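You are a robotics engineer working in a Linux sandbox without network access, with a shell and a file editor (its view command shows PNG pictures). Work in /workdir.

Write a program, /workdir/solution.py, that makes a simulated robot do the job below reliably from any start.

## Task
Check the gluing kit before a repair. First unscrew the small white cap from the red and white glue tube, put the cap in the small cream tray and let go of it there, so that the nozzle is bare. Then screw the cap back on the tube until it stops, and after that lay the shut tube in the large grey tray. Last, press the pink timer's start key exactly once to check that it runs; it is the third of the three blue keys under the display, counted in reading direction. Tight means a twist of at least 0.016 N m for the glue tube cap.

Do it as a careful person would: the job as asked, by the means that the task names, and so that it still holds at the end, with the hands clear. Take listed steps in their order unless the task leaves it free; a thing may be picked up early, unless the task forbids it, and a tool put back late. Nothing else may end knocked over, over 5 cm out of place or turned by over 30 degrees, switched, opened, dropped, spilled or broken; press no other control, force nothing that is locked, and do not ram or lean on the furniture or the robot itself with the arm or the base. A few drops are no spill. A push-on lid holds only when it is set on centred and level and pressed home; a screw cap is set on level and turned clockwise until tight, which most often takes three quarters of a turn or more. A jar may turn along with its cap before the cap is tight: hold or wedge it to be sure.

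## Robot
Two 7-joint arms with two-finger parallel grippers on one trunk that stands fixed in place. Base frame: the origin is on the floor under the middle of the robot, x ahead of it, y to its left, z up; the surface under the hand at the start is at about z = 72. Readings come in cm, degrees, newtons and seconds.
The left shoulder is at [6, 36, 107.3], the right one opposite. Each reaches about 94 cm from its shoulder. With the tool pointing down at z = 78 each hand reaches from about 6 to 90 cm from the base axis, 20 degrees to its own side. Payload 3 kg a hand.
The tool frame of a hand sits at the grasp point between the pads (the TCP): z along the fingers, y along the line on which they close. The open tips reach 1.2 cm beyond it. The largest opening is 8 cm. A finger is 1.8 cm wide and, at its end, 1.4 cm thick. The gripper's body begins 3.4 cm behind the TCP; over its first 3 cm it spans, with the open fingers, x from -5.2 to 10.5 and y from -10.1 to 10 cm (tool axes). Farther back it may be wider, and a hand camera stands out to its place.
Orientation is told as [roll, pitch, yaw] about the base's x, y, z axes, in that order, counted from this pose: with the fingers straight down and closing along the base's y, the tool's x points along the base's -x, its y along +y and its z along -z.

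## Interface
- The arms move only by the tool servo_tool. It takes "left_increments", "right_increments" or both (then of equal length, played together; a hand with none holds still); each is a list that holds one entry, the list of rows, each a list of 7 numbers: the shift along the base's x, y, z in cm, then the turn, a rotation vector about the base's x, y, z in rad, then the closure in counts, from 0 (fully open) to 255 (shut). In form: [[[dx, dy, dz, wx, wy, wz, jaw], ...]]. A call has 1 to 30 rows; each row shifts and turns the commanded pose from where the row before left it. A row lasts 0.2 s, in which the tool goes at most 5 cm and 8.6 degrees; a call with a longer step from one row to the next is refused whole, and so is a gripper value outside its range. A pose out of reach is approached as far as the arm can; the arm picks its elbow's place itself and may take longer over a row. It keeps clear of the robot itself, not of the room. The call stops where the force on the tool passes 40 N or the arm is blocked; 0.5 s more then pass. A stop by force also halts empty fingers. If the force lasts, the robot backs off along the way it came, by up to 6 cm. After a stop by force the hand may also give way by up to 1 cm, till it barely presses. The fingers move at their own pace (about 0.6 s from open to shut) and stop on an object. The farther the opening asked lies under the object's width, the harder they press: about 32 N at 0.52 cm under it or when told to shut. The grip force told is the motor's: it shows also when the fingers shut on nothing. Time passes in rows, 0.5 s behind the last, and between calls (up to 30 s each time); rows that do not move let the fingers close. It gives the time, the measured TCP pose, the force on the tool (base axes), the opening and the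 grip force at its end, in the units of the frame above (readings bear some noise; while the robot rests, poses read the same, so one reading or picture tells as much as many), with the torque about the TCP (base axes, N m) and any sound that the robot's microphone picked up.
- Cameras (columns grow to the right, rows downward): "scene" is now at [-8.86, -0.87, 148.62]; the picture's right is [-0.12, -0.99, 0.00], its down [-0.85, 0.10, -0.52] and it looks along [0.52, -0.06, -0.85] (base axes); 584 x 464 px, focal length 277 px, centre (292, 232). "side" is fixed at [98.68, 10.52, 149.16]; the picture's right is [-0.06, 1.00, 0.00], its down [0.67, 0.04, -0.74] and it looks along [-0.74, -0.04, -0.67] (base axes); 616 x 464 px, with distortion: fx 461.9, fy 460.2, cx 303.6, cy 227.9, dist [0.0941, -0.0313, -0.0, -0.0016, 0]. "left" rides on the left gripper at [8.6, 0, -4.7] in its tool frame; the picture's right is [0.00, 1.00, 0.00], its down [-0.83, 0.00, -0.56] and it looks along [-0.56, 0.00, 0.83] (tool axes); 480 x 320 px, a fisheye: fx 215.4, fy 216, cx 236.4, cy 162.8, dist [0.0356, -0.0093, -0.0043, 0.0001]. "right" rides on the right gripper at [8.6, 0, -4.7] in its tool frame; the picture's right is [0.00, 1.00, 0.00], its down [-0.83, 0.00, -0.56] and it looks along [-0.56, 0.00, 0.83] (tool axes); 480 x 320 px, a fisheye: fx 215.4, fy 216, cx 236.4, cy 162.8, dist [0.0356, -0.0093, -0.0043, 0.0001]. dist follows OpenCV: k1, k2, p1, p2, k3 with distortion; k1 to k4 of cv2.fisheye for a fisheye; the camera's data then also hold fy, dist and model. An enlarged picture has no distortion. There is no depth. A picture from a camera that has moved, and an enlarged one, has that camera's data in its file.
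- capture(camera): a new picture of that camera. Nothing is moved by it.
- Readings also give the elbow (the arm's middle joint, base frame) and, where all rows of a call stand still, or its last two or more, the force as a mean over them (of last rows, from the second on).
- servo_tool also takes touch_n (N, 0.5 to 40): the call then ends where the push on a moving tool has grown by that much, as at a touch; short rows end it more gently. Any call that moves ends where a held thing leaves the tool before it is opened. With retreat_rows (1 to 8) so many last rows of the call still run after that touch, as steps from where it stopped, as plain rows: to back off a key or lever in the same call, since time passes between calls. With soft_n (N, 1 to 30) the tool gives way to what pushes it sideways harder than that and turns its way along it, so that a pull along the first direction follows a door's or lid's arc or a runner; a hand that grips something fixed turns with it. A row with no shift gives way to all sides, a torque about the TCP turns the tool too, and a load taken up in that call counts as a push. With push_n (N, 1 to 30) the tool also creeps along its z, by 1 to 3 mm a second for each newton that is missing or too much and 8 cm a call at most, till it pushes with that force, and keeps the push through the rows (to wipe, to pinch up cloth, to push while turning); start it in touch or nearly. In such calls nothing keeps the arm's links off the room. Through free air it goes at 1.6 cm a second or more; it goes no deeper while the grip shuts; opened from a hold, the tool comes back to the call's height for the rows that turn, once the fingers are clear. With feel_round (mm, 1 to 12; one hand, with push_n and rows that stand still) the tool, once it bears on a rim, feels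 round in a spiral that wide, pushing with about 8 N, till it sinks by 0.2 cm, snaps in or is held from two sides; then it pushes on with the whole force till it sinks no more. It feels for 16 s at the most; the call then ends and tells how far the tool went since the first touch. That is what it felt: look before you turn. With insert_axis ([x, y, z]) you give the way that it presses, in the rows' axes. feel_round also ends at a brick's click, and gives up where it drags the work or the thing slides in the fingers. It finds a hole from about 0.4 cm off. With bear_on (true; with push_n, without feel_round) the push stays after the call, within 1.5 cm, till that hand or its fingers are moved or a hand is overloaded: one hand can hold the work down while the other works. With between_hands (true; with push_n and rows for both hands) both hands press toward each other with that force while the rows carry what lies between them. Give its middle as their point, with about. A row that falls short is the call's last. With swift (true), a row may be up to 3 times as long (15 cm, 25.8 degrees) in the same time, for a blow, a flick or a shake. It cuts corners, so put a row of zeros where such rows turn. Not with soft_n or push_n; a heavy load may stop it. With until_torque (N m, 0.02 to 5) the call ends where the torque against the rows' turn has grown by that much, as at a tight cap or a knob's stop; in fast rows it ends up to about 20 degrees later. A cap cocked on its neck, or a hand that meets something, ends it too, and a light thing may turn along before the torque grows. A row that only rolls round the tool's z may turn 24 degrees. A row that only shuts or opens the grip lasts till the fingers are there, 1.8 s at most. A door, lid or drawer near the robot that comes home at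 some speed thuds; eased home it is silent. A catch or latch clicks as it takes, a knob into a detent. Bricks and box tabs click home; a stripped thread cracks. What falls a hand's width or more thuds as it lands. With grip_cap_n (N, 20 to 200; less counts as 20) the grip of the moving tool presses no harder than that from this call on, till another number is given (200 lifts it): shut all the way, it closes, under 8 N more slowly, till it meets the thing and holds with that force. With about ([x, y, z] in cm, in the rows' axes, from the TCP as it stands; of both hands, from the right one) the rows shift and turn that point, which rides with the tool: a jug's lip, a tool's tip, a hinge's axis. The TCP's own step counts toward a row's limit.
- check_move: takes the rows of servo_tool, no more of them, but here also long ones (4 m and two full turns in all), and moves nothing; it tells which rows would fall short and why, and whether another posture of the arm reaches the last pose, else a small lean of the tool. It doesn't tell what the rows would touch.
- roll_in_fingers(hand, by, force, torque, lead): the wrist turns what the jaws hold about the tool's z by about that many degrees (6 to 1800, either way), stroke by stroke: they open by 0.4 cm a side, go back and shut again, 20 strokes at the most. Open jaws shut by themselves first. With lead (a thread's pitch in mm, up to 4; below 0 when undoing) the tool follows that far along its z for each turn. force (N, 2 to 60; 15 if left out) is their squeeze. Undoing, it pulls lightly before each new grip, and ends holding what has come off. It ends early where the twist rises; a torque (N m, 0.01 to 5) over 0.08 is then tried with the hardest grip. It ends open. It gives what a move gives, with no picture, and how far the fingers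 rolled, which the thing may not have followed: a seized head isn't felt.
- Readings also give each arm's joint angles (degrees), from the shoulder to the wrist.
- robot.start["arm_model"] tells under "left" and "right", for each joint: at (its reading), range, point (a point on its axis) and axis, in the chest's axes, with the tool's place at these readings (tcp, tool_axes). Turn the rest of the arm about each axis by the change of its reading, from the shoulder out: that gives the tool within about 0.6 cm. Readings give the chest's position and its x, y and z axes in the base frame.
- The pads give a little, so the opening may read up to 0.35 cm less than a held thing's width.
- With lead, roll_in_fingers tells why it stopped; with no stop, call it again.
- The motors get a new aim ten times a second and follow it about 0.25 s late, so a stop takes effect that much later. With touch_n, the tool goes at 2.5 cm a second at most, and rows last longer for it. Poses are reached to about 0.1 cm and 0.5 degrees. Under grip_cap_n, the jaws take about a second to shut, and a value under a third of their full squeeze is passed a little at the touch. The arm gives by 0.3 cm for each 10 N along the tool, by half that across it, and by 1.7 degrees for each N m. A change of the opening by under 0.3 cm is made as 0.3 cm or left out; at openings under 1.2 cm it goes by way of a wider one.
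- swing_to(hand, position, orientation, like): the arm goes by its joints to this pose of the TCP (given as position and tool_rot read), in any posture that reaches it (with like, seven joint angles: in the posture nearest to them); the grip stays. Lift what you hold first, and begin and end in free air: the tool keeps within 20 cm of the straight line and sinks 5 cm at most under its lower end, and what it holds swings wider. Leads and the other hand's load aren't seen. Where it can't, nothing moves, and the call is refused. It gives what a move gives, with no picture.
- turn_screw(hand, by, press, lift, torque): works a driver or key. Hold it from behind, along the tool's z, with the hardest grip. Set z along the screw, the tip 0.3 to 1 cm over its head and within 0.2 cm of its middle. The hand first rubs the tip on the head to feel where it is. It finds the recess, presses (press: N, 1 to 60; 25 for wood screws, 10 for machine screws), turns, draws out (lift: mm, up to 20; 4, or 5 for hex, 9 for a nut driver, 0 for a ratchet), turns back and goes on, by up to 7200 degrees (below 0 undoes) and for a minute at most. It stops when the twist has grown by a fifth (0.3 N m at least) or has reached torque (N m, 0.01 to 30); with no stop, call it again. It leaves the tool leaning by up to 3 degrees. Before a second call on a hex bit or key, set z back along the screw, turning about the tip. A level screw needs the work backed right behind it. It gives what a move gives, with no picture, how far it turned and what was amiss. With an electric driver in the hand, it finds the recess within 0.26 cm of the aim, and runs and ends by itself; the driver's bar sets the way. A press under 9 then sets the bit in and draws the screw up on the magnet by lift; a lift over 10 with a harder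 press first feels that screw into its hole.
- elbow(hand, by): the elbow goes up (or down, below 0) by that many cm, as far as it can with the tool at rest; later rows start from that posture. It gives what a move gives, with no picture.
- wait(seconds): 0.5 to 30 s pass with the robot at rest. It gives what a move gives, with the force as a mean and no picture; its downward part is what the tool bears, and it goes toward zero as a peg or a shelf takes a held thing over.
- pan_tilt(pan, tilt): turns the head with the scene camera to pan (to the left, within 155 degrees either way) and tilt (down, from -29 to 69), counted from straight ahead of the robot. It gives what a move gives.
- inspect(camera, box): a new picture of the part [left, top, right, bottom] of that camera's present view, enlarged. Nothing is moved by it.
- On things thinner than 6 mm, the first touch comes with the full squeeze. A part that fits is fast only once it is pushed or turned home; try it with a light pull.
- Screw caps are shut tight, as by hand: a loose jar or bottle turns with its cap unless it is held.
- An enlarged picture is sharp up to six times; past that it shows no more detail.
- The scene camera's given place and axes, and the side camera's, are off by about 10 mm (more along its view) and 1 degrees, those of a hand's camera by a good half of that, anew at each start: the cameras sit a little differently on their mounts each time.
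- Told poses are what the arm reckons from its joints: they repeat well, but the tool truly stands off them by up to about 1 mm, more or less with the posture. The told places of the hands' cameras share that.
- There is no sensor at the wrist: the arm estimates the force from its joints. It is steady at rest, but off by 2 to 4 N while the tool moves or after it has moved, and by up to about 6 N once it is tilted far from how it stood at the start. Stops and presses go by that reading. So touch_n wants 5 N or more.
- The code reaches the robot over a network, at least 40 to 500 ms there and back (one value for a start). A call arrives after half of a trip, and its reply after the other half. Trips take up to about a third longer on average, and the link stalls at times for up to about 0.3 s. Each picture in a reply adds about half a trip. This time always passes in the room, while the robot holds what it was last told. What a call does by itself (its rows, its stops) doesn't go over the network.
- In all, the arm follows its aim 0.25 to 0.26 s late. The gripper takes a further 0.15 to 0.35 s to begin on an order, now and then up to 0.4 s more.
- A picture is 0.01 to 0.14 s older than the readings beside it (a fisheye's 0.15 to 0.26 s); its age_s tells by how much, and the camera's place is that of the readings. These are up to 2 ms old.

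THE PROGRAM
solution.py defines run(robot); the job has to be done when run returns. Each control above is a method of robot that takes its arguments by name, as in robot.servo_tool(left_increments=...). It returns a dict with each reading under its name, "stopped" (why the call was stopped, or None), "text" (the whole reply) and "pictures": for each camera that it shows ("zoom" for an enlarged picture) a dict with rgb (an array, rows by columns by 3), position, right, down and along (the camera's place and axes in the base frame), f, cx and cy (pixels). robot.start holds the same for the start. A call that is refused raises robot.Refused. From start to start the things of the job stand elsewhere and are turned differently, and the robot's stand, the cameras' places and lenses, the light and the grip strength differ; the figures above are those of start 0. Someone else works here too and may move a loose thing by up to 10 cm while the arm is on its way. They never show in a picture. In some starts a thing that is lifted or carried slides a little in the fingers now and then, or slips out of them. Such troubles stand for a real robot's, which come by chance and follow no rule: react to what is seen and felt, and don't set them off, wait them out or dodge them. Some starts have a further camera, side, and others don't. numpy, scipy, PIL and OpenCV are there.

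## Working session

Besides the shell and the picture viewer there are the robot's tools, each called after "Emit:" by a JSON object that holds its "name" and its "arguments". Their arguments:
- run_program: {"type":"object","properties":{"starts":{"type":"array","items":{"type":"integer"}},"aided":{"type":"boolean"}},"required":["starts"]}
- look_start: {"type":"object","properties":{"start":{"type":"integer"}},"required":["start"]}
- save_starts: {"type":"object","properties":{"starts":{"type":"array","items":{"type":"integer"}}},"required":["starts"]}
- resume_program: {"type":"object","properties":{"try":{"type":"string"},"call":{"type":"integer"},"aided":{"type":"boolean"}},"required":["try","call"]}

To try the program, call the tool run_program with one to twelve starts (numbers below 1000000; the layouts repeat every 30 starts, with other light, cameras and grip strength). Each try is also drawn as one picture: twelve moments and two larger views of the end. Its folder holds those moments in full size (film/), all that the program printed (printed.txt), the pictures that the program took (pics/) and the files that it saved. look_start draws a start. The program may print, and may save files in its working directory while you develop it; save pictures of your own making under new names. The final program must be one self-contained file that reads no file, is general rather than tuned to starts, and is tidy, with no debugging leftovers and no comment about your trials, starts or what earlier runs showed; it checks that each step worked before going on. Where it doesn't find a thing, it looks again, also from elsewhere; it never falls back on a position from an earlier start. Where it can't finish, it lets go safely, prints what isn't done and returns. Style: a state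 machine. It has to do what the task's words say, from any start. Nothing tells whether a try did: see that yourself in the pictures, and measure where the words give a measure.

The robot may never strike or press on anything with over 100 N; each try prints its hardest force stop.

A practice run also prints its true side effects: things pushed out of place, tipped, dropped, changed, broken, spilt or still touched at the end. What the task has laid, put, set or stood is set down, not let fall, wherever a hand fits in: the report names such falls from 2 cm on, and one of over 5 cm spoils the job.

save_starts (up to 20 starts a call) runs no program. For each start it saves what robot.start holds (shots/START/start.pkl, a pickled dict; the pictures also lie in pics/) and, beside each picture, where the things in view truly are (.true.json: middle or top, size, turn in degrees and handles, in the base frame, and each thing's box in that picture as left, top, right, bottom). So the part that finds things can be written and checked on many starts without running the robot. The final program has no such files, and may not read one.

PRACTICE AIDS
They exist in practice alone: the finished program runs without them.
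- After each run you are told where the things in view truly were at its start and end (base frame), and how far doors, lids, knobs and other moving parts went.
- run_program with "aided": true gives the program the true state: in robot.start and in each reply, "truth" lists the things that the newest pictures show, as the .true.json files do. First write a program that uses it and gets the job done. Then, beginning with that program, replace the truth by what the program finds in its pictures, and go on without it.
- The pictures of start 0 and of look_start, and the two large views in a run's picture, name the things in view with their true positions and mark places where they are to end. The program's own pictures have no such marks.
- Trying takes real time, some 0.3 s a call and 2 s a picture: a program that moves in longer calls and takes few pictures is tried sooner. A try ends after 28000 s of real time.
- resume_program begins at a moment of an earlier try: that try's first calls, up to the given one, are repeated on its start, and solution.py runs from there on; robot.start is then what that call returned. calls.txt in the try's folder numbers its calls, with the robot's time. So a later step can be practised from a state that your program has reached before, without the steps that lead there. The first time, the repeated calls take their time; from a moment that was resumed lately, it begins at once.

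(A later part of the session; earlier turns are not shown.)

```bash
cd /workdir; cat src/f_job.py
```

```text
# ------------------------------------------------------------------- the job
# The right hand holds the tube upright; the left hand works the cap from above.

WORKSPACE = np.array([55.0, -5.0, TABLE]), (30, 50)     # its middle and its half size
PARKED = {LEFT: (np.array([42.0, 40.0, 100.0]), 0, 0), RIGHT: (np.array([42.0, -32.0, 104.0]), 40, 0)}
HOLD_HEIGHT = 89.0
OVER_TUBE = 99.5            # the left hand passes over the held tube at this height
TUBE_GRASP = np.array([0.45, 0, -3.0])      # where the tool takes the tube, in the tube's frame
CAP_GRASP = 1.7             # how far over its mouth the tool takes an upright cap
CAP_WIDTHS = 0.55, 1.6
NECK_TOP = 0.18             # the mouth's height when the cap is caught on top of the neck
THREAD_TOP = -0.28          # its height when the cap sits on the start of the thread
PITCH = 0.2
WRIST_RANGE = -195, 105
FREE_TURN = 450             # so far a cap can be screwed on before it may come to its stop
TIGHT = 0.07                # the twist in N m to which the cap is tightened
GIVE = 0.06                 # how far both arms together give for each newton between them


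class State(Enum):
    SURVEY = auto()
    FETCH_TUBE = auto()
    UNSCREW = auto()
    STOW_CAP = auto()
    FETCH_CAP = auto()
    SEAT_CAP = auto()
    TIGHTEN = auto()
    LAY_TUBE = auto()
    PRESS_START = auto()
    DONE = auto()


class Cap(Enum):
    SHUT = auto()           # on the tube, to be unscrewed
    UPRIGHT = auto()        # held along the fingers
    CROSSWISE = auto()      # held by its sides, across the fingers
    BY_ITS_ENDS = auto()
    LOOSE = auto()          # in the tray, or wherever it fell
    ON_NECK = auto()
    TIGHT = auto()


def upright(position, axis=Z):
    return pose(position, frame(axis, X if abs(axis[0]) < 0.9 else Y))


def tilted_to(placed, axis, pivot):
    """A move of the world about a pivot that brings the z axis of a pose onto an axis."""
    hinge = unit(np.cross(placed[:3, 2], axis))
    return pose(pivot, turn(hinge, angle_between(placed[:3, 2], axis))) @ pose(-pivot)


def depth_inside(placed, length, width, points):
    """How far points lie inside a rectangle on the table; below 0 for those outside."""
    over = abs(carry(inverse(placed), points)[..., :2]) - (length / 2, width / 2)
    return -np.linalg.norm(np.maximum(over, 0), axis=-1) - np.minimum(over.max(axis=-1), 0)


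class Job:
    def __init__(self, robot):
        self.rig = Rig(robot)
        self.where = {}                 # the last known pose of each thing
        self.scene_error = np.zeros(3)  # what must be added to places that the scene camera gives
        self.hold = None                # where the right hand holds the tube up
        self.tube_in_hand = None        # its pose in the right tool's frame, while it is held
        self.tube_origin = None         # the spot where it was picked up, and the hand's yaw
        self.cap_in_hand = None         # its pose in the left tool's frame
        self.cap = Cap.SHUT
        self.cap_spot = None            # where a loose cap was let go
        self.turned = 0                 # how far the cap has been screwed on
        self.surveyed = self.cap_stowed = self.tube_laid = self.key_pressed = False

    # ---- the state machine

    def next_state(self):
        if not self.surveyed:
            return State.SURVEY
        if self.tube_laid:
            return State.DONE if self.key_pressed else State.PRESS_START
        if self.tube_in_hand is None:
            return State.FETCH_TUBE
        if self.cap in (Cap.UPRIGHT, Cap.CROSSWISE):
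            return State.SEAT_CAP if self.cap_stowed else State.STOW_CAP
        return {Cap.SHUT: State.UNSCREW, Cap.BY_ITS_ENDS: State.STOW_CAP, Cap.LOOSE: State.FETCH_CAP,
                Cap.ON_NECK: State.TIGHTEN, Cap.TIGHT: State.LAY_TUBE}[self.cap]

    def run(self):
        visits = Counter()
        while (state := self.next_state()) is not State.DONE and visits[state] < 6:
            visits[state] += 1
            print(f"{self.rig.reading['clock']:.0f} s: {state.name}")
            try:
                getattr(self, state.name.lower())()
            except Setback as setback:
                print(f"  {setback}")
                self.note(setback)
        self.finish()

    def note(self, setback):
        """Keep track of where a thing that slipped has gone."""
        if not isinstance(setback, Slipped):
            return
        rig = self.rig
        place = rig.tool(setback.hand)[:3, 3]
        if setback.hand == RIGHT:
            self.tube_in_hand = None
            self.where.pop(TUBE.name, None)
            if self.cap is Cap.ON_NECK and not self.turned:
                self.cap, self.cap_spot = Cap.LOOSE, np.r_[place[:2], TABLE]
        elif self.cap not in (Cap.SHUT, Cap.TIGHT):
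            over_neck = np.linalg.norm(place[:2] - rig.tool(RIGHT)[:2, 3]) < 3
            self.cap = Cap.ON_NECK if over_neck else Cap.LOOSE
            self.cap_spot = np.r_[place[:2], TABLE]
        rig.call("wait", seconds=1.5)

    def finish(self):
        """Set down whatever is still held, clear the hands and say what is left undone."""
        undone = [step for step, done in (
            ("putting the cap in the cream tray", self.cap_stowed),
            ("screwing the cap back on", self.cap is Cap.TIGHT),
            ("laying the shut tube in the grey tray", self.tube_laid),
            ("pressing the timer's start key", self.key_pressed)) if not done]
        for step in (self.free_left_hand, self.free_right_hand, self.park_left, self.park_right):
            try:
                step()
            except Setback as setback:
                print(f"  {setback}")
                self.note(setback)
        print("Not done: " + "; ".join(undone) if undone else "The job is done.")

    def free_left_hand(self):
        if self.cap in (Cap.UPRIGHT, Cap.CROSSWISE, Cap.BY_ITS_ENDS):
            self.stow_cap()

    def free_right_hand(self):
        if self.tube_in_hand is not None:
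            self.right_hand_down()
            self.set_tube_down(*self.tube_origin)

    # ---- getting the arms in and out of each other's way

    def leaning(self, hand):
        return yaw_and_lean(self.rig.aim[hand])[1] < -30

    def clear_left(self):
        """Bring the left hand up over the tube's height, fingers down."""
        rig = self.rig
        if rig.least_gap[LEFT] and self.cap in (Cap.SHUT, Cap.ON_NECK, Cap.TIGHT):
            rig.open(LEFT, 2.4)
        if self.leaning(LEFT):
            rig.rise(LEFT, OVER_TUBE - 2)
            away = np.r_[self.hold[0], self.hold[1] + 14, OVER_TUBE]
            rig.move({LEFT: rig.route(LEFT, (away, -100, -90), (away, -110, 0))})
        rig.rise(LEFT, OVER_TUBE)

    def park_left(self):
        self.clear_left()
        position, yaw, lean = PARKED[LEFT]
        self.rig.go(LEFT, position if self.hold is None else np.r_[self.hold[0], position[1:]], yaw, lean)

    def right_hand_down(self):
        """Bring the right hand back from its sideways hold, fingers down."""
        if self.leaning(RIGHT):
            self.park_left()
            self.rig.move({RIGHT: self.rig.route(RIGHT, (self.hold, 100, -90), (self.hold, 110, 0))})
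        self.rig.rise(RIGHT, HOLD_HEIGHT)

    def park_right(self):
        self.right_hand_down()
        self.rig.go(RIGHT, *PARKED[RIGHT])

    def make_room(self, spot):
        """Take the right hand away from a spot where the left hand has to work."""
        rig = self.rig
        if self.tube_in_hand is None:
            return self.park_right()
        if not self.leaning(RIGHT):
            self.hold_tube_up()
        if rig.aim[RIGHT][1, 3] > spot[1] - 16:
            if rig.aim[LEFT][1, 3] < rig.aim[RIGHT][1, 3] + 15:
                rig.rise(LEFT, OVER_TUBE - 2)
            way = max(self.hold[1] - spot[1] + 17, 0)
            rig.go(RIGHT, self.hold + (-min(way / 5, 6), -way, 0), 100 - min(way / 2, 20), -90)

    # ---- finding things

    def spot_in(self, view, thing, centre, half_size, least=0.45):
        """The pose of a thing that a view shows round a point, or None."""
        for score, placed in search(view, thing, centre, half_size)[:3]:
            placed, share = refine([view], thing.shape, placed, thing.spread)
            if min(score, share) > least:
                return placed
        return None

    def look_for(self, camera, thing, centre, half_size, least=0.45):
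        reach = np.broadcast_to(half_size, 2) + 0.5 * thing.radius
        view = self.rig.look(camera, centre + patch([-reach[0], reach[0]], [-reach[1], reach[1]], [0]))
        return self.spot_in(view, thing, centre, half_size, least)

    def find_on_table(self, thing, view=None):
        """Find a thing anywhere: with the scene camera, else with the hands' cameras."""
        view = view or self.rig.look("scene", WORKSPACE[0] + patch([-26, 26], [-48, 48], [0]))
        for camera in ("scene", "whole scene", RIGHT, LEFT):
            if camera != "scene":
                view = self.rig.look(camera.split()[-1])
            placed = self.spot_in(view, thing, *WORKSPACE, least=0.35)
            if placed is not None:
                self.where[thing.name] = placed if camera in HANDS else pose(self.scene_error) @ placed
                return self.where[thing.name]
        self.where.pop(thing.name, None)
        raise Setback(f"the {thing.name} is not to be seen")

    def approach(self, hand, thing, hover):
        """Bring a hand over a thing, which may have been moved; hover(pose) gives the place."""
        for _ in range(4):
            if thing.name not in self.where:
                self.rig.rise(hand, 96)
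                self.find_on_table(thing)
            spot, yaw = thing.spot(self.where[thing.name])
            self.rig.go(hand, *hover(self.where[thing.name]), still=1)
            placed = self.look_for(hand, thing, spot, 6)
            if placed is None:
                placed = self.spot_in(self.rig.look(hand), thing, spot, 16)
            if placed is None:
                del self.where[thing.name]
                continue
            self.where[thing.name] = placed
            new_spot, new_yaw = thing.spot(placed)
            if np.linalg.norm(new_spot - spot) < 4 and abs(wrap(new_yaw - yaw, -thing.period / 2, thing.period)) < 25:
                return placed
        raise Setback(f"the {thing.name} was not found from near by")

    def confirm(self, hand, thing, points):
        """Measure a thing once more from close by, just before touching it."""
        view = self.rig.look(hand, carry(self.where[thing.name], points))
        placed, share = refine([view], thing.shape, self.where[thing.name], thing.spread)
        if share < 0.45:
            raise Setback(f"the {thing.name} is no longer where it was")
        self.where[thing.name] = placed
        return placed

    def survey(self):
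        rig = self.rig
        sway = np.random.default_rng(int(rig.reading["clock"])).uniform(-6, 6, 3) * (1, 1, 0.4)
        if rig.reading["clock"] > 10:
            rig.call("pan_tilt", pan=float(2 * sway[0] - 5), tilt=float(55 + sway[1]))
            rig.look("scene")
        else:
            sway *= 0
        rig.move({hand: rig.route(hand, (PARKED[hand][0] + sway, *PARKED[hand][1:])) for hand in HANDS})
        rig.calibrate()
        view = rig.look("scene", WORKSPACE[0] + patch([-26, 26], [-48, 48], [0]))
        self.scene_error = np.zeros(3)
        seen = GREY_TRAY.spot(self.find_on_table(GREY_TRAY, view))[0]
        placed = self.look_for(RIGHT, GREY_TRAY, seen, 9, least=0.35)
        if placed is None:
            raise Setback("the hand's camera does not show the grey tray")
        self.where[GREY_TRAY.name], self.scene_error = placed, GREY_TRAY.spot(placed)[0] - seen
        for thing in (TUBE, CREAM_TRAY, TIMER):
            self.find_on_table(thing, view)
        self.hold = np.array([np.clip(TUBE.spot(self.where[TUBE.name])[0][0] + 10, 44, 66), 6, HOLD_HEIGHT])
        self.surveyed = True

    # ---- the tube

    def tube_grasp(self, tube, over=0.0):
        """Position, yaw and lean of the right tool for taking a tube that lies so."""
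        position = carry(tube, TUBE_GRASP * Z) + TUBE_GRASP[0] * Z
        position[2] = max(position[2], TABLE + TIP + 0.2) + over
        yaw = self.rig.easy_yaw(RIGHT, position, yaw_of(tube[:3, 2]))
        return position, yaw, float(np.clip(angle_between(tube[:3, 2], Z) - 90, -12, 25))

    def fetch_tube(self):
        rig = self.rig
        self.right_hand_down()
        if rig.aim[LEFT][1, 3] < PARKED[LEFT][0][1] - 8:
            self.park_left()
        rig.opening[RIGHT] = 5.0
        tube = self.approach(RIGHT, TUBE, lambda tube: self.tube_grasp(tube, 14))
        rig.go(RIGHT, *self.tube_grasp(tube, 4.5), still=1)
        tube = self.confirm(RIGHT, TUBE, patch([0], [-3, 3], [-13, 3]))
        rig.go(RIGHT, *self.tube_grasp(tube, 2.5))
        if rig.go(RIGHT, *self.tube_grasp(tube), step=0.5, touch_n=9):
            rig.shift(RIGHT, 0.25 * Z)
        if not rig.grasp(RIGHT, 1.5, 3.2):
            rig.open(RIGHT, 5)
            raise Setback("the fingers missed the tube")
        grasped = inverse(rig.tool(RIGHT)) @ tube
        self.tube_origin = np.r_[rig.aim[RIGHT][:2, 3], TABLE], self.tube_grasp(tube)[1]
        self.tube_in_hand = pose(grasped[:3, 3] * (1, 0, 1), frame(grasped[:3, 2] * (1, 0, 1), -Z))
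        rig.shift(RIGHT, 7 * Z, step=2)

    def measure_grip(self):
        """See in the right hand's camera how the tube now sits in the fingers."""
        view = self.rig.look(RIGHT, carry(self.rig.tool(RIGHT) @ self.tube_in_hand,
                                          patch([0], [-2, 2], [-TUBE_LENGTH, 1])))
        about_pads = nudge((0, 0, TUBE_GRASP[2]))
        pads = view.tool @ self.tube_in_hand @ about_pads
        for spread in ((0.25, 0.05, 0.3, 1, 3, 3), (0.6, 0.1, 1.0, 2, 10, 10)):
            step, shares = fit(lambda step: [(view, gripped_tube_shape, inverse(view.eye) @ pads
                                              @ nudge(step) @ inverse(about_pads))], spread)
            if shares[0] > 0.42:
                self.tube_in_hand = inverse(view.tool) @ pads @ nudge(step) @ inverse(about_pads)
                return view
        raise Setback("the tube does not sit in the fingers as it should")

    def hold_tube_up(self):
        """Hold the tube upright at the working place."""
        rig = self.rig
        stops = [(self.hold, 100, -90)]
        if self.leaning(RIGHT):
            if np.linalg.norm(rig.aim[RIGHT][:3, 3] - self.hold) > 3:
                self.clear_left()
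        else:
            rig.rise(RIGHT, HOLD_HEIGHT - 6)
            stops.insert(0, (self.hold, 110, 0))
        if np.linalg.norm(rig.aim[RIGHT][:3, 3] - self.hold) > 3 or len(stops) > 1:
            rig.move({RIGHT: rig.route(RIGHT, *stops)}, still=1)
        view = self.measure_grip()
        tube = view.tool @ self.tube_in_hand
        if angle_between(tube[:3, 2], Z) > 2.5:
< truncated lines 323-530 >
...      rig.open(LEFT, 2.6)
            rig.move({LEFT: [rig.aim[LEFT] @ nudge((0, 0, -5))]}, step=1.5)

    def press_over_neck(self, tube, aligned):
        """Press the cap lightly on the neck and circle till it sinks down to the thread."""
        rig = self.rig

        def mouth_at(height, aside=np.zeros(3)):
            return pose(tube[:3, :3] @ (aside + height * Z)) @ aligned

        def push():
            return (rig.lag(LEFT)[2] / GIVE - rig.force(RIGHT)[2]) / 2

        rig.move({LEFT: [mouth_at(2.4), mouth_at(NECK_TOP + 0.3)]}, step=0.6, still=2)
        unloaded, height = push(), THREAD_TOP + 0.11
        rig.move({LEFT: [mouth_at(height)]}, step=0.2, still=2)
        for radius in np.arange(0.14, 0.36, 0.035):
            if push() - unloaded < 2:
                break
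            circle = [mouth_at(height, radius * heading(angle)) for angle in range(0, 400, 40)]
            rig.move({LEFT: circle + [mouth_at(height)]}, step=0.3, still=2)
        if push() - unloaded < 2:
            for height in THREAD_TOP - np.arange(0.1, 0.5, 0.1):
                rig.move({LEFT: [mouth_at(height)]}, still=2)
                if push() - unloaded > 1.3:
                    return
        rig.move({LEFT: [mouth_at(3)]}, step=1.2)
        raise Setback("the cap does not find the thread")

    def retake_cap_on_neck(self):
        """Take the cap, which sits on the neck, from above."""
        rig = self.rig
        self.clear_left()
        rig.opening[LEFT] = 2.6
        from_below = self.hold_tube_up()
        self.bring_left_over(from_below.tool @ self.tube_in_hand, 5.8, -80)
        tube, views, _ = self.sight_tube(from_below, gripped_tube_shape, (0, 90))
        cap, share = refine(views, cap_shape, tube @ nudge((0, 0, THREAD_TOP)), (0.06, 0.06, 0.25, 5, 5))
        if share < 0.28:
            self.cap, self.cap_spot = Cap.LOOSE, np.r_[self.hold[:2], TABLE]
            raise Setback("the cap is no longer on the neck")
        height = carry(inverse(tube), cap[:3, 3])[2]
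        self.grip_cap(self.over_tube(tube, height + CAP_GRASP, 10))
        self.where[TUBE.name], self.cap_in_hand = tube, upright((0, 0, CAP_GRASP), -Z)
        if not self.turned:
            rig.move({LEFT: [rig.aim[LEFT] @ nudge((0, 0, 0.12))]}, still=2)

    def start_thread(self, tube):
        """Turn the cap about the tube's axis, and check that the thread has taken it."""
        rig = self.rig
        angles = np.arange(8, rig.wrist(LEFT) - WRIST_RANGE[0], 8)
        rig.move({LEFT: [tube @ nudge((0, 0, -PITCH * a / 360, 0, 0, -a)) @ inverse(tube) @ rig.aim[LEFT]
                         for a in angles]}, still=2)
        if not self.cap_is_caught():
            self.cap = Cap.UPRIGHT
            rig.move({LEFT: [rig.aim[LEFT] @ nudge((0, 0, -3.2))]}, step=1.2)
            raise Setback("the thread did not take the cap")
        self.turned = angles[-1]
        rig.open(LEFT, 2.3)
        height = THREAD_TOP - PITCH * self.turned / 360 + CAP_GRASP
        rig.move({LEFT: [self.over_tube(tube, height, yaw_and_lean(rig.aim[LEFT])[0])]})

    def tighten(self):
        rig = self.rig
        if not rig.least_gap[LEFT]:
            self.retake_cap_on_neck()
        if not self.turned:
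            self.start_thread(self.where[TUBE.name])
            self.fresh_grip(WRIST_RANGE[1] + 5 - rig.wrist(LEFT))
            angle = min(FREE_TURN - self.turned, rig.wrist(LEFT) - WRIST_RANGE[0])
            self.turned += angle
            rig.spin(LEFT, -angle, PITCH, swing=12)
        for _ in range(4):
            rolled, stopped = rig.roll(LEFT, 240, TIGHT, PITCH)
            self.turned += rolled
            if stopped and rolled < 20:
                break
        else:
            self.cap = Cap.SHUT
            raise Setback("the cap turns without coming to a stop")
        print(f"  the cap is at its stop after {self.turned:.0f} degrees")
        rig.open(LEFT, 2.4)
        self.check_cap_home()

    def check_cap_home(self):
        rig = self.rig
        rig.move({LEFT: [rig.aim[LEFT] @ nudge((0, 0, -4.2))]}, step=1.5)
        yaw = wrap(yaw_and_lean(rig.aim[LEFT])[0], -260)
        tube, views, _ = self.sight_tube(self.measure_grip(), gripped_tube_shape, (-80 - yaw, 90))
        cap, share = refine(views, cap_shape, tube @ nudge((0, 0, CAP_HOME)), (0.06, 0.06, 0.2, 4, 4))
        height = carry(inverse(tube), cap[:3, 3])[2]
        if share < 0.25 or height > CAP_HOME + 0.22 or angle_between(cap[:3, 2], tube[:3, 2]) > 6:
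            self.cap = Cap.SHUT
            raise Setback("the cap does not sit home on the tube")
        self.cap = Cap.TIGHT

    # ---- the cap off the tube

    def stow_cap(self):
        rig = self.rig
        standing = self.cap is Cap.UPRIGHT

        def hover(tray, height=11.0):
            spot, yaw = CREAM_TRAY.spot(tray)
            yaw = wrap(yaw + (120 if standing else 90), -110, 180)
            return spot + height * Z + (height > 9) * heading(yaw), yaw, 0

        if self.leaning(LEFT):
            self.clear_left()
        for _ in range(3):
            tray = self.where.get(CREAM_TRAY.name)
            spot = CREAM_TRAY.spot(self.find_on_table(CREAM_TRAY) if tray is None else tray)[0]
            self.make_room(spot)
            rig.rise(LEFT, TABLE + 11)
            tray = self.approach(LEFT, CREAM_TRAY, hover)
            if np.linalg.norm(CREAM_TRAY.spot(tray)[0] - spot) < 4:
                break
        spot, yaw, _ = hover(tray, 0.3)
        goal = pose(spot, pointing_down(yaw))
        if standing:
            self.measure_held_cap(rig.look(LEFT, ball(rig.tool(LEFT)[:3, 3], 2.3)))
            cap = goal @ self.cap_in_hand
            if angle_between(cap[:3, 2], Z) > 4:
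                goal = tilted_to(cap, Z, spot) @ goal
            goal = pose(spot - carry(goal, self.cap_in_hand[:3, 3])) @ goal
        else:
            goal = pose((TIP + 0.05) * Z) @ goal
        rig.move({LEFT: rig.route(LEFT, (goal[:3, 3] + 4 * Z, yaw, 0))[:-1] + [pose(3 * Z) @ goal]})
        if rig.move({LEFT: [pose(0.6 * Z) @ goal]}, step=0.5, still=2, touch_n=8):
            rig.rise(LEFT, TABLE + 11)
            raise Setback("something is in the way over the cream tray")
        if not rig.lower_until_borne(LEFT, 1.2):
            raise Setback("the cap did not meet the floor of the tray")
        rig.shift(LEFT, 0.08 * Z)
        released = rig.tool(LEFT) @ self.cap_in_hand
        rig.open(LEFT, rig.gap(LEFT) + 1.2)
        self.cap, self.cap_spot = Cap.LOOSE, np.r_[spot[:2], TABLE]
        rig.shift(LEFT, 3.5 * Z, step=1.2)
        thing, cap = self.find_cap(released if standing else None)
        tray = self.look_for(LEFT, CREAM_TRAY, self.cap_spot, 4, least=0.33)
        self.where[CREAM_TRAY.name] = self.where[CREAM_TRAY.name] if tray is None else tray
        if depth_inside(self.where[CREAM_TRAY.name], 10, 7, carry(cap, 1.2 * Z)) < 0:
            raise Setback("the cap is not inside the cream tray")
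        self.cap_stowed = True
        print("  the cap rests in the cream tray")

    def view_cap(self, spot, yaw):
        """Two views of the table round a spot, from the left hand."""
        rig, views = self.rig, []
        rig.go(LEFT, spot + 8.5 * Z, yaw, still=1)
        for angle in (0, -60):
            if angle:
                rig.spin(LEFT, angle, still=1)
            views.append(rig.look(LEFT, ball(spot + 1.2 * Z, 4)))
        return views

    def best_cap(self, views, candidates):
        """Of some guesses (thing, pose), the one that fits the views best, if any fits."""
        fits = [(*refine(views, cap_shape, placed, thing.spread), thing) for thing, placed in candidates]
        placed, share, thing = max(fits, key=lambda fitted: fitted[1], default=(None, 0, None))
        return (thing, placed) if share > 0.45 else None

    def cap_guesses(self, view, centre, half_size, count):
        matches = [(score, thing, placed) for thing in (LYING_CAP, STANDING_CAP)
                   for score, placed in search(view, thing, centre, half_size)]
        return [match[1:] for match in sorted(matches, key=lambda match: -match[0])[:count]]

    def examine_for_cap(self, spot, expected=None):
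        views = self.view_cap(spot, yaw_and_lean(self.rig.aim[LEFT])[0])
        found = None if expected is None else self.best_cap(views, [(STANDING_CAP, expected)])
        if not found:
            guesses = [guess for view in views for guess in self.cap_guesses(view, spot, 3.5, 3)]
            guesses += [(thing, placed @ nudge((0, 0, CAP_LENGTH, 180))) for thing, placed in guesses
                        if thing is LYING_CAP]
            found = self.best_cap(views, guesses)
        return found

    def find_cap(self, expected=None):
        """Find the loose cap, first where it was let go and then ever farther from there."""
        rig, examined = self.rig, []
        found = expected is not None and self.examine_for_cap(self.cap_spot, expected)
        for offset in ((0, 0), (-2, 20), (-2, -20), (18, 0), (16, 20), (16, -20)):
            if found:
                break
            centre = self.cap_spot + (*offset, 0)
            self.make_room(centre - 6 * Y)
            rig.rise(LEFT, TABLE + 18)
            rig.go(LEFT, within_reach(LEFT, centre + (2, 0, 21)), 0, still=1)
            view = rig.look(LEFT, centre + patch([-14, 14], [-14, 14], [0]))
            for thing, placed in self.cap_guesses(view, centre, 14, 4):
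                spot = thing.spot(placed)[0]
                new = all(np.linalg.norm(spot - other) > 2.5 for other in examined)
                if new and not found and np.linalg.norm(within_reach(LEFT, spot) - spot) < 1:
                    examined.append(spot)
                    self.make_room(spot)
                    rig.go(LEFT, spot + 12 * Z, 10)
                    found = self.examine_for_cap(spot)
        if not found:
            raise Setback("the cap is not to be seen")
        self.where["cap"] = found
        self.cap_spot = found[0].spot(found[1])[0]
        return found

    def clearance(self, tool, opening):
        """How far the left hand at a pose stays from the trays' walls and from the timer."""
        side = opening / 2
        hand = carry(tool, np.vstack([
            patch([-0.9, 0, 0.9], np.outer([-1, 1], side + np.array([0, 0.7, 1.45])).ravel(), [TIP, -0.5]),
            patch([-1, 1], [-side - 2.7, side + 2.7], [-2]),
            patch([-2, 0, 2], np.linspace(-10, 10, 21), [-3.4]),
            patch(np.linspace(3, 10.5, 8), [-2, 0, 2], [-3.4])]))
        room = 9.0
        for thing, length, width, height in ((CREAM_TRAY, 11, 8, 2.2), (GREY_TRAY, 26, 18, 5.3), (TIMER, 8, 8, 4.7)):
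            low = hand[hand[:, 2] < TABLE + height]
            if thing.name in self.where and len(low):
                depth = depth_inside(self.where[thing.name] @ inverse(thing.rest), length, width, low)
                room = min(room, (-depth if thing is TIMER else abs(depth - 0.25) - 0.25).min())
        return room

    def grasp_for_lying(self, cap):
        """The best way to take a lying cap: its hold, the tool's pose and the opening."""
        along, options = yaw_of(cap[:3, 2]), []
        for hold, yaws, height, opening in ((Cap.CROSSWISE, [0], 0.9, 2.2),
                                            (Cap.BY_ITS_ENDS, [90, 270], 1.56, 4.2),
                                            (Cap.CROSSWISE, [180], 0.9, 2.2)):
            for yaw, skew, dx, dy in product(yaws, (0, -15, 15), (0, -0.3, 0.3, -0.55, 0.55), (0, -0.25, 0.25)):
                axes = pointing_down(along + yaw + skew)
                tool = pose(carry(cap, height * Z) + axes @ (dx, dy, -0.65), axes)
                tool[2, 3] = max(tool[2, 3], TABLE + TIP + 0.08)
                kind = Cap.BY_ITS_ENDS if yaw == 180 else hold
                merit = (min(self.clearance(tool, opening), 0.4) - 0.002 * abs(skew)
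                         - 0.1 * (abs(dx) + abs(dy)) - 0.12 * (kind is Cap.BY_ITS_ENDS))
                options.append((merit, kind, tool, opening))
        return max(options, key=lambda option: option[0])[1:]

    def fetch_cap(self):
        rig = self.rig
        if "cap" not in self.where:
            if self.leaning(LEFT) or rig.aim[LEFT][2, 3] > HOLD_HEIGHT:
                self.clear_left()
            rig.opening[LEFT] = 2.6
            self.find_cap()
        thing, cap = self.where.pop("cap")
        if thing is STANDING_CAP:
            hold, opening = Cap.UPRIGHT, 2.4
            goal = pose(carry(cap, CAP_GRASP * Z), pointing_down(yaw_and_lean(rig.aim[LEFT])[0]))
        else:
            hold, goal, opening = self.grasp_for_lying(cap)
        rig.opening[LEFT] = opening
        position = goal[:3, 3]
        yaw = rig.easy_yaw(LEFT, position, yaw_and_lean(goal)[0])
        rig.move({LEFT: rig.route(LEFT, (position + 6 * Z, yaw, 0), (position + 3.2 * Z, yaw, 0))}, still=1)
        near, share = refine([rig.look(LEFT, ball(carry(cap, 1.5 * Z), 2.4))], cap_shape, cap, (0.1, 0.1, 0.1, 2, 2))
        if share < 0.3:
            raise Setback("the cap is no longer where it was")
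        if rig.go(LEFT, position, yaw, step=0.5, touch_n=8):
            rig.shift(LEFT, 0.2 * Z)
        if not rig.grasp(LEFT, *((2.4, 3.7) if opening > 3 else CAP_WIDTHS)):
            rig.open(LEFT, opening)
            raise Setback("the fingers missed the cap")
        held = inverse(rig.tool(LEFT)) @ cap
        self.cap = hold
        self.cap_in_hand = pose(held[:3, 3] * (1, 0, 1), frame(held[:3, 2] * (1, 0.001, 1), X if thing is STANDING_CAP else Z))
        rig.shift(LEFT, 4 * Z, step=1.5)

    # ---- the timer

    def press_start(self):
        rig = self.rig
        if rig.aim[RIGHT][1, 3] > -10:
            self.park_right()
        rig.opening[LEFT] = 0

        def finger_over(timer, height):
            """The tool's place with the leading edge of its shut fingers over the start key."""
            key, yaw = carry(timer, START_KEY + (0.1, -0.55, height)), yaw_of(timer[:3, 1]) - 90
            return key - pointing_down(yaw, -10) @ (-0.89, 0, TIP), rig.easy_yaw(LEFT, key, yaw), -10

        timer = self.approach(LEFT, TIMER, lambda timer: (finger_over(timer, 0)[0] + (2, 0, 13), finger_over(timer, 0)[1], 0))
        rig.go(LEFT, *finger_over(timer, 3.5), still=1)
        timer = self.confirm(LEFT, TIMER, patch([-1.5, 5], [-4.5, 4.5], [0]))
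        rig.go(LEFT, *finger_over(timer, 0.5), step=1.2, still=2)
        unloaded = rig.force(LEFT) @ timer[:3, 2]
        for height in np.arange(0.2, -0.9, -0.1):
            rig.go(LEFT, *finger_over(timer, height), still=2)
            push = rig.force(LEFT) @ timer[:3, 2] - unloaded
            if push > 9:
                break
        self.key_pressed = True
        rig.go(LEFT, *finger_over(timer, 3.5), step=1.5, still=1)
        self.confirm(LEFT, TIMER, patch([-1.5, 5], [-4.5, 4.5], [0]))
        rig.call("wait", seconds=2)
        self.confirm(LEFT, TIMER, patch([-1.5, 5], [-4.5, 4.5], [0]))


def run(robot):
    Job(robot).run()
```

```bash
cd /workdir; sed -n 320,535p src/f_job.py
```

```text
        view = self.measure_grip()
        tube = view.tool @ self.tube_in_hand
        if angle_between(tube[:3, 2], Z) > 2.5:
            rig.move({RIGHT: [tilted_to(tube, Z, view.tool[:3, 3]) @ rig.aim[RIGHT]]}, swing=4, still=1)
            view = self.measure_grip()
        return view

    def over_tube(self, tube, height, yaw):
        """The left tool's pose on the axis of the tube."""
        return pose(carry(tube, height * Z), frame(-tube[:3, 2], -heading(yaw)))

    def bring_left_over(self, tube, height, yaw):
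        rig, goal = self.rig, self.over_tube(tube, height, yaw)
        way = [goal]
        if np.linalg.norm(rig.aim[LEFT][:2, 3] - goal[:2, 3]) > 2:
            rig.rise(LEFT, goal[2, 3] - 1)
        rig.move({LEFT: rig.route(LEFT, (goal[:3, 3], yaw, 0))[:-1] + way}, still=1)

    def sight_tube(self, from_below, top_shape, spins):
        """The held tube's pose, from the right hand's view and from left views between spins."""
        rig, guess = self.rig, from_below.tool @ self.tube_in_hand
        views = []
        for angle in spins:
            if angle:
                rig.spin(LEFT, angle, still=1)
            views.append(rig.look(LEFT, carry(guess, np.r_[ball(1.2 * Z, 1.8), ball(-11 * Z, 1.5)])))

        def scene(step):
            tube = guess @ nudge(step[:6])
            return ([(view, shape, inverse(view.eye) @ tube)
                     for shape in (top_shape, gripped_tube_shape) for view in views]
                    + [(from_below, gripped_tube_shape, inverse(pose(step[6:]) @ from_below.eye) @ tube)])

        step, shares = fit(scene, (0.25, 0.15, 0.25, 1, 1.5, 3, 0.12, 0.12, 0.12))
        if shares[len(views):].mean() < 0.28:
            raise Setback("the left hand's camera does not show the tube")
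        return guess @ nudge(step[:6]), views, shares[:len(views)].mean()

    def set_tube_down(self, spot, yaw):
        """Lay the tube down with the hand over a spot, and let go of it."""
        rig = self.rig
        rig.go(RIGHT, spot + 11 * Z, yaw, -5)
        slope = angle_between(self.tube_in_hand[:3, 2], -Z) - 90
        lean = float(np.clip(-5 - slope, -9, 9))
        underside = carry(pose(axes=pointing_down(yaw, lean)) @ self.tube_in_hand,
                          [(0, 0, -1.2), (0, 0, -TUBE_LENGTH)])[:, 2] - (1.2, 0.1)
        height = max(0.6 - underside.min(), 2.2)
        if rig.go(RIGHT, spot + height * Z, yaw, lean, step=0.5, touch_n=8):
            if rig.aim[RIGHT][2, 3] > TABLE + height + 1.2:
                rig.rise(RIGHT, HOLD_HEIGHT)
                raise Setback("something is in the way of the tube")
            rig.shift(RIGHT, 0.2 * Z)
        rig.open(RIGHT, 4.6)
        self.where[TUBE.name], self.tube_in_hand = rig.tool(RIGHT) @ self.tube_in_hand, None
        rig.shift(RIGHT, 5 * Z, step=1.7)

    def seems_unmoved(self, thing, placed):
        """Check what the scene camera can see of a thing past the arm."""
        seen = pose(-self.scene_error) @ placed
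        view = self.rig.look("scene", ball(seen[:3, 3], 1.25 * thing.radius))
        fitted, share = refine([view], thing.shape, seen, (0.5, 0.5, 0.2, 1, 1, 2))
        return share > 0.24 and np.linalg.norm(fitted[:2, 3] - seen[:2, 3]) < 1.2

    def lay_tube(self):
        rig = self.rig
        self.right_hand_down()
        last_spot = np.zeros(3)
        for _ in range(4):
            if GREY_TRAY.name not in self.where:
                rig.rise(RIGHT, HOLD_HEIGHT)
                rig.go(RIGHT, self.hold + (0, 4, 4), 110)
                self.find_on_table(GREY_TRAY)
            tray = self.where.pop(GREY_TRAY.name)
            spot, yaw = GREY_TRAY.spot(tray)
            yaw = rig.easy_yaw(RIGHT, spot, yaw, 180)
            middle = spot + 1.8 * heading(yaw)
            way = rig.route(RIGHT, (middle + 16 * Z, yaw, -5), (middle + 11 * Z, yaw, -5))
            rig.move({RIGHT: way}, still=1)
            if np.linalg.norm(spot - last_spot) < 1.5 or self.seems_unmoved(GREY_TRAY, tray):
                break
            last_spot = spot
        else:
            raise Setback("the grey tray does not stay in one place")
        self.measure_grip()
        self.set_tube_down(middle, yaw)
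        rig.go(RIGHT, middle + 21 * Z, yaw, still=1)
        view = rig.look(RIGHT, spot + patch([-15, 15], [-15, 15], [0]))
        tube, seen = (self.spot_in(view, thing, spot, 8, 0.3) for thing in (TUBE, GREY_TRAY))
        if tube is None:
            raise Setback("the tube is not to be seen in the grey tray")
        tray = self.where[GREY_TRAY.name] = tray if seen is None else seen
        if depth_inside(tray, 26, 18, carry(tube, [2.5 * Z, -TUBE_LENGTH * Z])).min() < 0:
            raise Setback("the tube does not lie inside the grey tray")
        self.tube_laid = True

    # ---- the cap on the tube

    def grip_cap(self, goal):
        """Come down over the upright cap to a pose of the left tool, and shut the fingers."""
        rig = self.rig
        rig.move({LEFT: [goal @ nudge((0, 0, -3)), goal @ nudge((0, 0, -1.2)), goal]}, step=1.2, still=1)
        if not rig.grasp(LEFT, *CAP_WIDTHS):
            rig.open(LEFT, 2.4)
            raise Setback("the fingers missed the cap")

    def fresh_grip(self, angle):
        """Let the cap go, roll the wrist by whole sixths of a turn, and take the cap again."""
        self.rig.open(LEFT, 2.3)
        self.rig.spin(LEFT, 60 * int(angle / 60))
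        if not self.rig.grasp(LEFT, *CAP_WIDTHS):
            raise Slipped(LEFT)

    def cap_is_caught(self):
        """Pull lightly at the cap: the other hand feels it if the thread holds."""
        rig, rest, pulls = self.rig, self.rig.aim[LEFT], []
        for lift in (0.25, 0.55):
            rig.move({LEFT: [rest @ nudge((0, 0, -lift))]}, still=2)
            pulls.append(rig.force(RIGHT)[2] - rig.tool(LEFT)[2, 3] / GIVE)
        caught = pulls[1] - pulls[0] > -2
        if caught:
            rig.move({LEFT: [rest @ nudge((0, 0, -0.05))]})
        return caught

    def unscrew(self):
        rig = self.rig
        self.clear_left()
        rig.opening[LEFT] = 2.4
        from_below = self.hold_tube_up()
        self.bring_left_over(from_below.tool @ self.tube_in_hand, 5.2, 10)
        tube, _, share = self.sight_tube(from_below, tight_cap_shape, (0, -90, -90))
        if share < 0.25:
            raise Setback("the cap is not to be seen on the tube")
        on_flats = wrap(yaw_of(tube[:3, 0]) - 90, -205, 60)
        self.grip_cap(self.over_tube(tube, CAP_HOME + CAP_GRASP, on_flats))
        for stroke in range(6):
            if stroke:
                self.fresh_grip(WRIST_RANGE[0] + 15 - rig.wrist(LEFT))
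            rig.spin(LEFT, min(240, WRIST_RANGE[1] - rig.wrist(LEFT)), PITCH, swing=15, still=2)
            if stroke >= 2 and not self.cap_is_caught():
                break
        else:
            raise Setback("the cap does not come off")
        self.cap, self.turned = Cap.UPRIGHT, 0
        self.cap_in_hand = upright((0, 0, CAP_GRASP), -Z)
        rig.move({LEFT: [rig.aim[LEFT] @ nudge((0, 0, -3.4))]}, step=1.2)
        rig.spin(LEFT, 10 - wrap(yaw_and_lean(rig.aim[LEFT])[0], -150), still=1)
        self.sight_cap_and_neck(from_below, tube)
        print("  the cap is off and the nozzle is bare")

    def measure_held_cap(self, view):
        """See in a view of the left hand how the cap sits in its fingers."""
        across = self.cap is Cap.CROSSWISE
        about_pads = nudge((0, 0, 0.7))
        pads = view.tool @ self.cap_in_hand @ about_pads
        for spread in ((0.12, 0.03, 0.15, 1, 3), (0.35, 0.05, 0.4, 2, 10)):
            step, shares = fit(lambda step: [(view, cap_shape, inverse(view.eye) @ pads
                                              @ nudge(step) @ inverse(about_pads))], spread)
            if shares[0] > (0.3 if across else 0.35):
                self.cap_in_hand = inverse(view.tool) @ pads @ nudge(step) @ inverse(about_pads)
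                return
        raise Setback("the cap does not sit in the fingers as it should")

    def sight_cap_and_neck(self, from_below, guess):
        """The poses of the tube and of the cap held over it, from close views of both hands."""
        rig = self.rig
        cap = rig.tool(LEFT) @ self.cap_in_hand
        near = np.r_[ball(carry(guess, -Z), 1.6), ball(cap[:3, 3], 1.2)]
        left = rig.look(LEFT, np.r_[near, ball(carry(cap, CAP_LENGTH * Z), 0.8)])
        right = rig.look(RIGHT, near)
        self.measure_held_cap(left)
        cap = left.tool @ self.cap_in_hand
        top_shape = nozzle_shape if self.cap is Cap.UPRIGHT else gripped_tube_shape

        def scene(step):
            tube, held, off = guess @ nudge(step[:6]), cap @ nudge(step[9:]), pose(step[6:9])
            by_left, by_right = inverse(left.eye), inverse(off @ right.eye)
            return [(left, top_shape, by_left @ tube), (right, mouth_shape, by_right @ held),
                    (left, gripped_tube_shape, by_left @ tube), (left, cap_shape, by_left @ held),
                    (right, gripped_tube_shape, by_right @ tube),
                    (from_below, gripped_tube_shape, inverse(off @ from_below.eye) @ tube)]

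        step, shares = fit(scene, (0.12, 0.12, 0.15, 0.6, 0.8, 2, 0.1, 0.1, 0.1, 0.12, 0.04, 0.12, 1, 2))
        if shares[0] < 0.25 or shares[1] < 0.35:
            raise Setback("the bare nozzle and the cap's mouth are not to be seen")
        self.cap_in_hand = inverse(left.tool) @ cap @ nudge(step[9:])
        return guess @ nudge(step[:6]), cap @ nudge(step[9:])

    def seat_cap(self):
        rig = self.rig
        if not self.leaning(LEFT) and np.linalg.norm(rig.aim[LEFT][:2, 3] - self.hold[:2]) > 3:
            rig.rise(LEFT, TABLE + 9)
            side = 0 if self.cap is Cap.UPRIGHT else 14
            rig.go(LEFT, np.r_[self.hold[:2] + (0, side), OVER_TUBE], -110 if side else 10)
        from_below = self.hold_tube_up()
        guess = from_below.tool @ self.tube_in_hand
        if self.cap is Cap.UPRIGHT:
            self.bring_left_over(guess, 3.0 + self.cap_in_hand[2, 3], 10)
            guess = self.sight_tube(from_below, nozzle_shape, (-90, 90))[0]
        else:
            over = carry(guess, 3.4 * Z) - pointing_down(-100, -90) @ self.cap_in_hand[:3, 3]
            rig.move({LEFT: rig.route(LEFT, (rig.aim[LEFT][:3, 3], -100, -90),
                                      (over + 2 * Z, -100, -90), (over, -100, -90))}, still=1)
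        tube, cap = self.sight_cap_and_neck(from_below, guess)
        if angle_between(cap[:3, 2], tube[:3, 2]) > 3:
            rig.move({LEFT: [tilted_to(cap, tube[:3, 2], cap[:3, 3]) @ rig.aim[LEFT]]}, still=1)
            tube, cap = self.sight_cap_and_neck(from_below, tube)
        self.where[TUBE.name] = tube
        self.press_over_neck(tube, pose(tube[:3, 3] - cap[:3, 3] + rig.lag(LEFT)) @ rig.aim[LEFT])
        crosswise, self.cap = self.cap is Cap.CROSSWISE, Cap.ON_NECK
        if crosswise:
            rig.open(LEFT, 2.6)
            rig.move({LEFT: [rig.aim[LEFT] @ nudge((0, 0, -5))]}, step=1.5)

    def press_over_neck(self, tube, aligned):
        """Press the cap lightly on the neck and circle till it sinks down to the thread."""
        rig = self.rig
```

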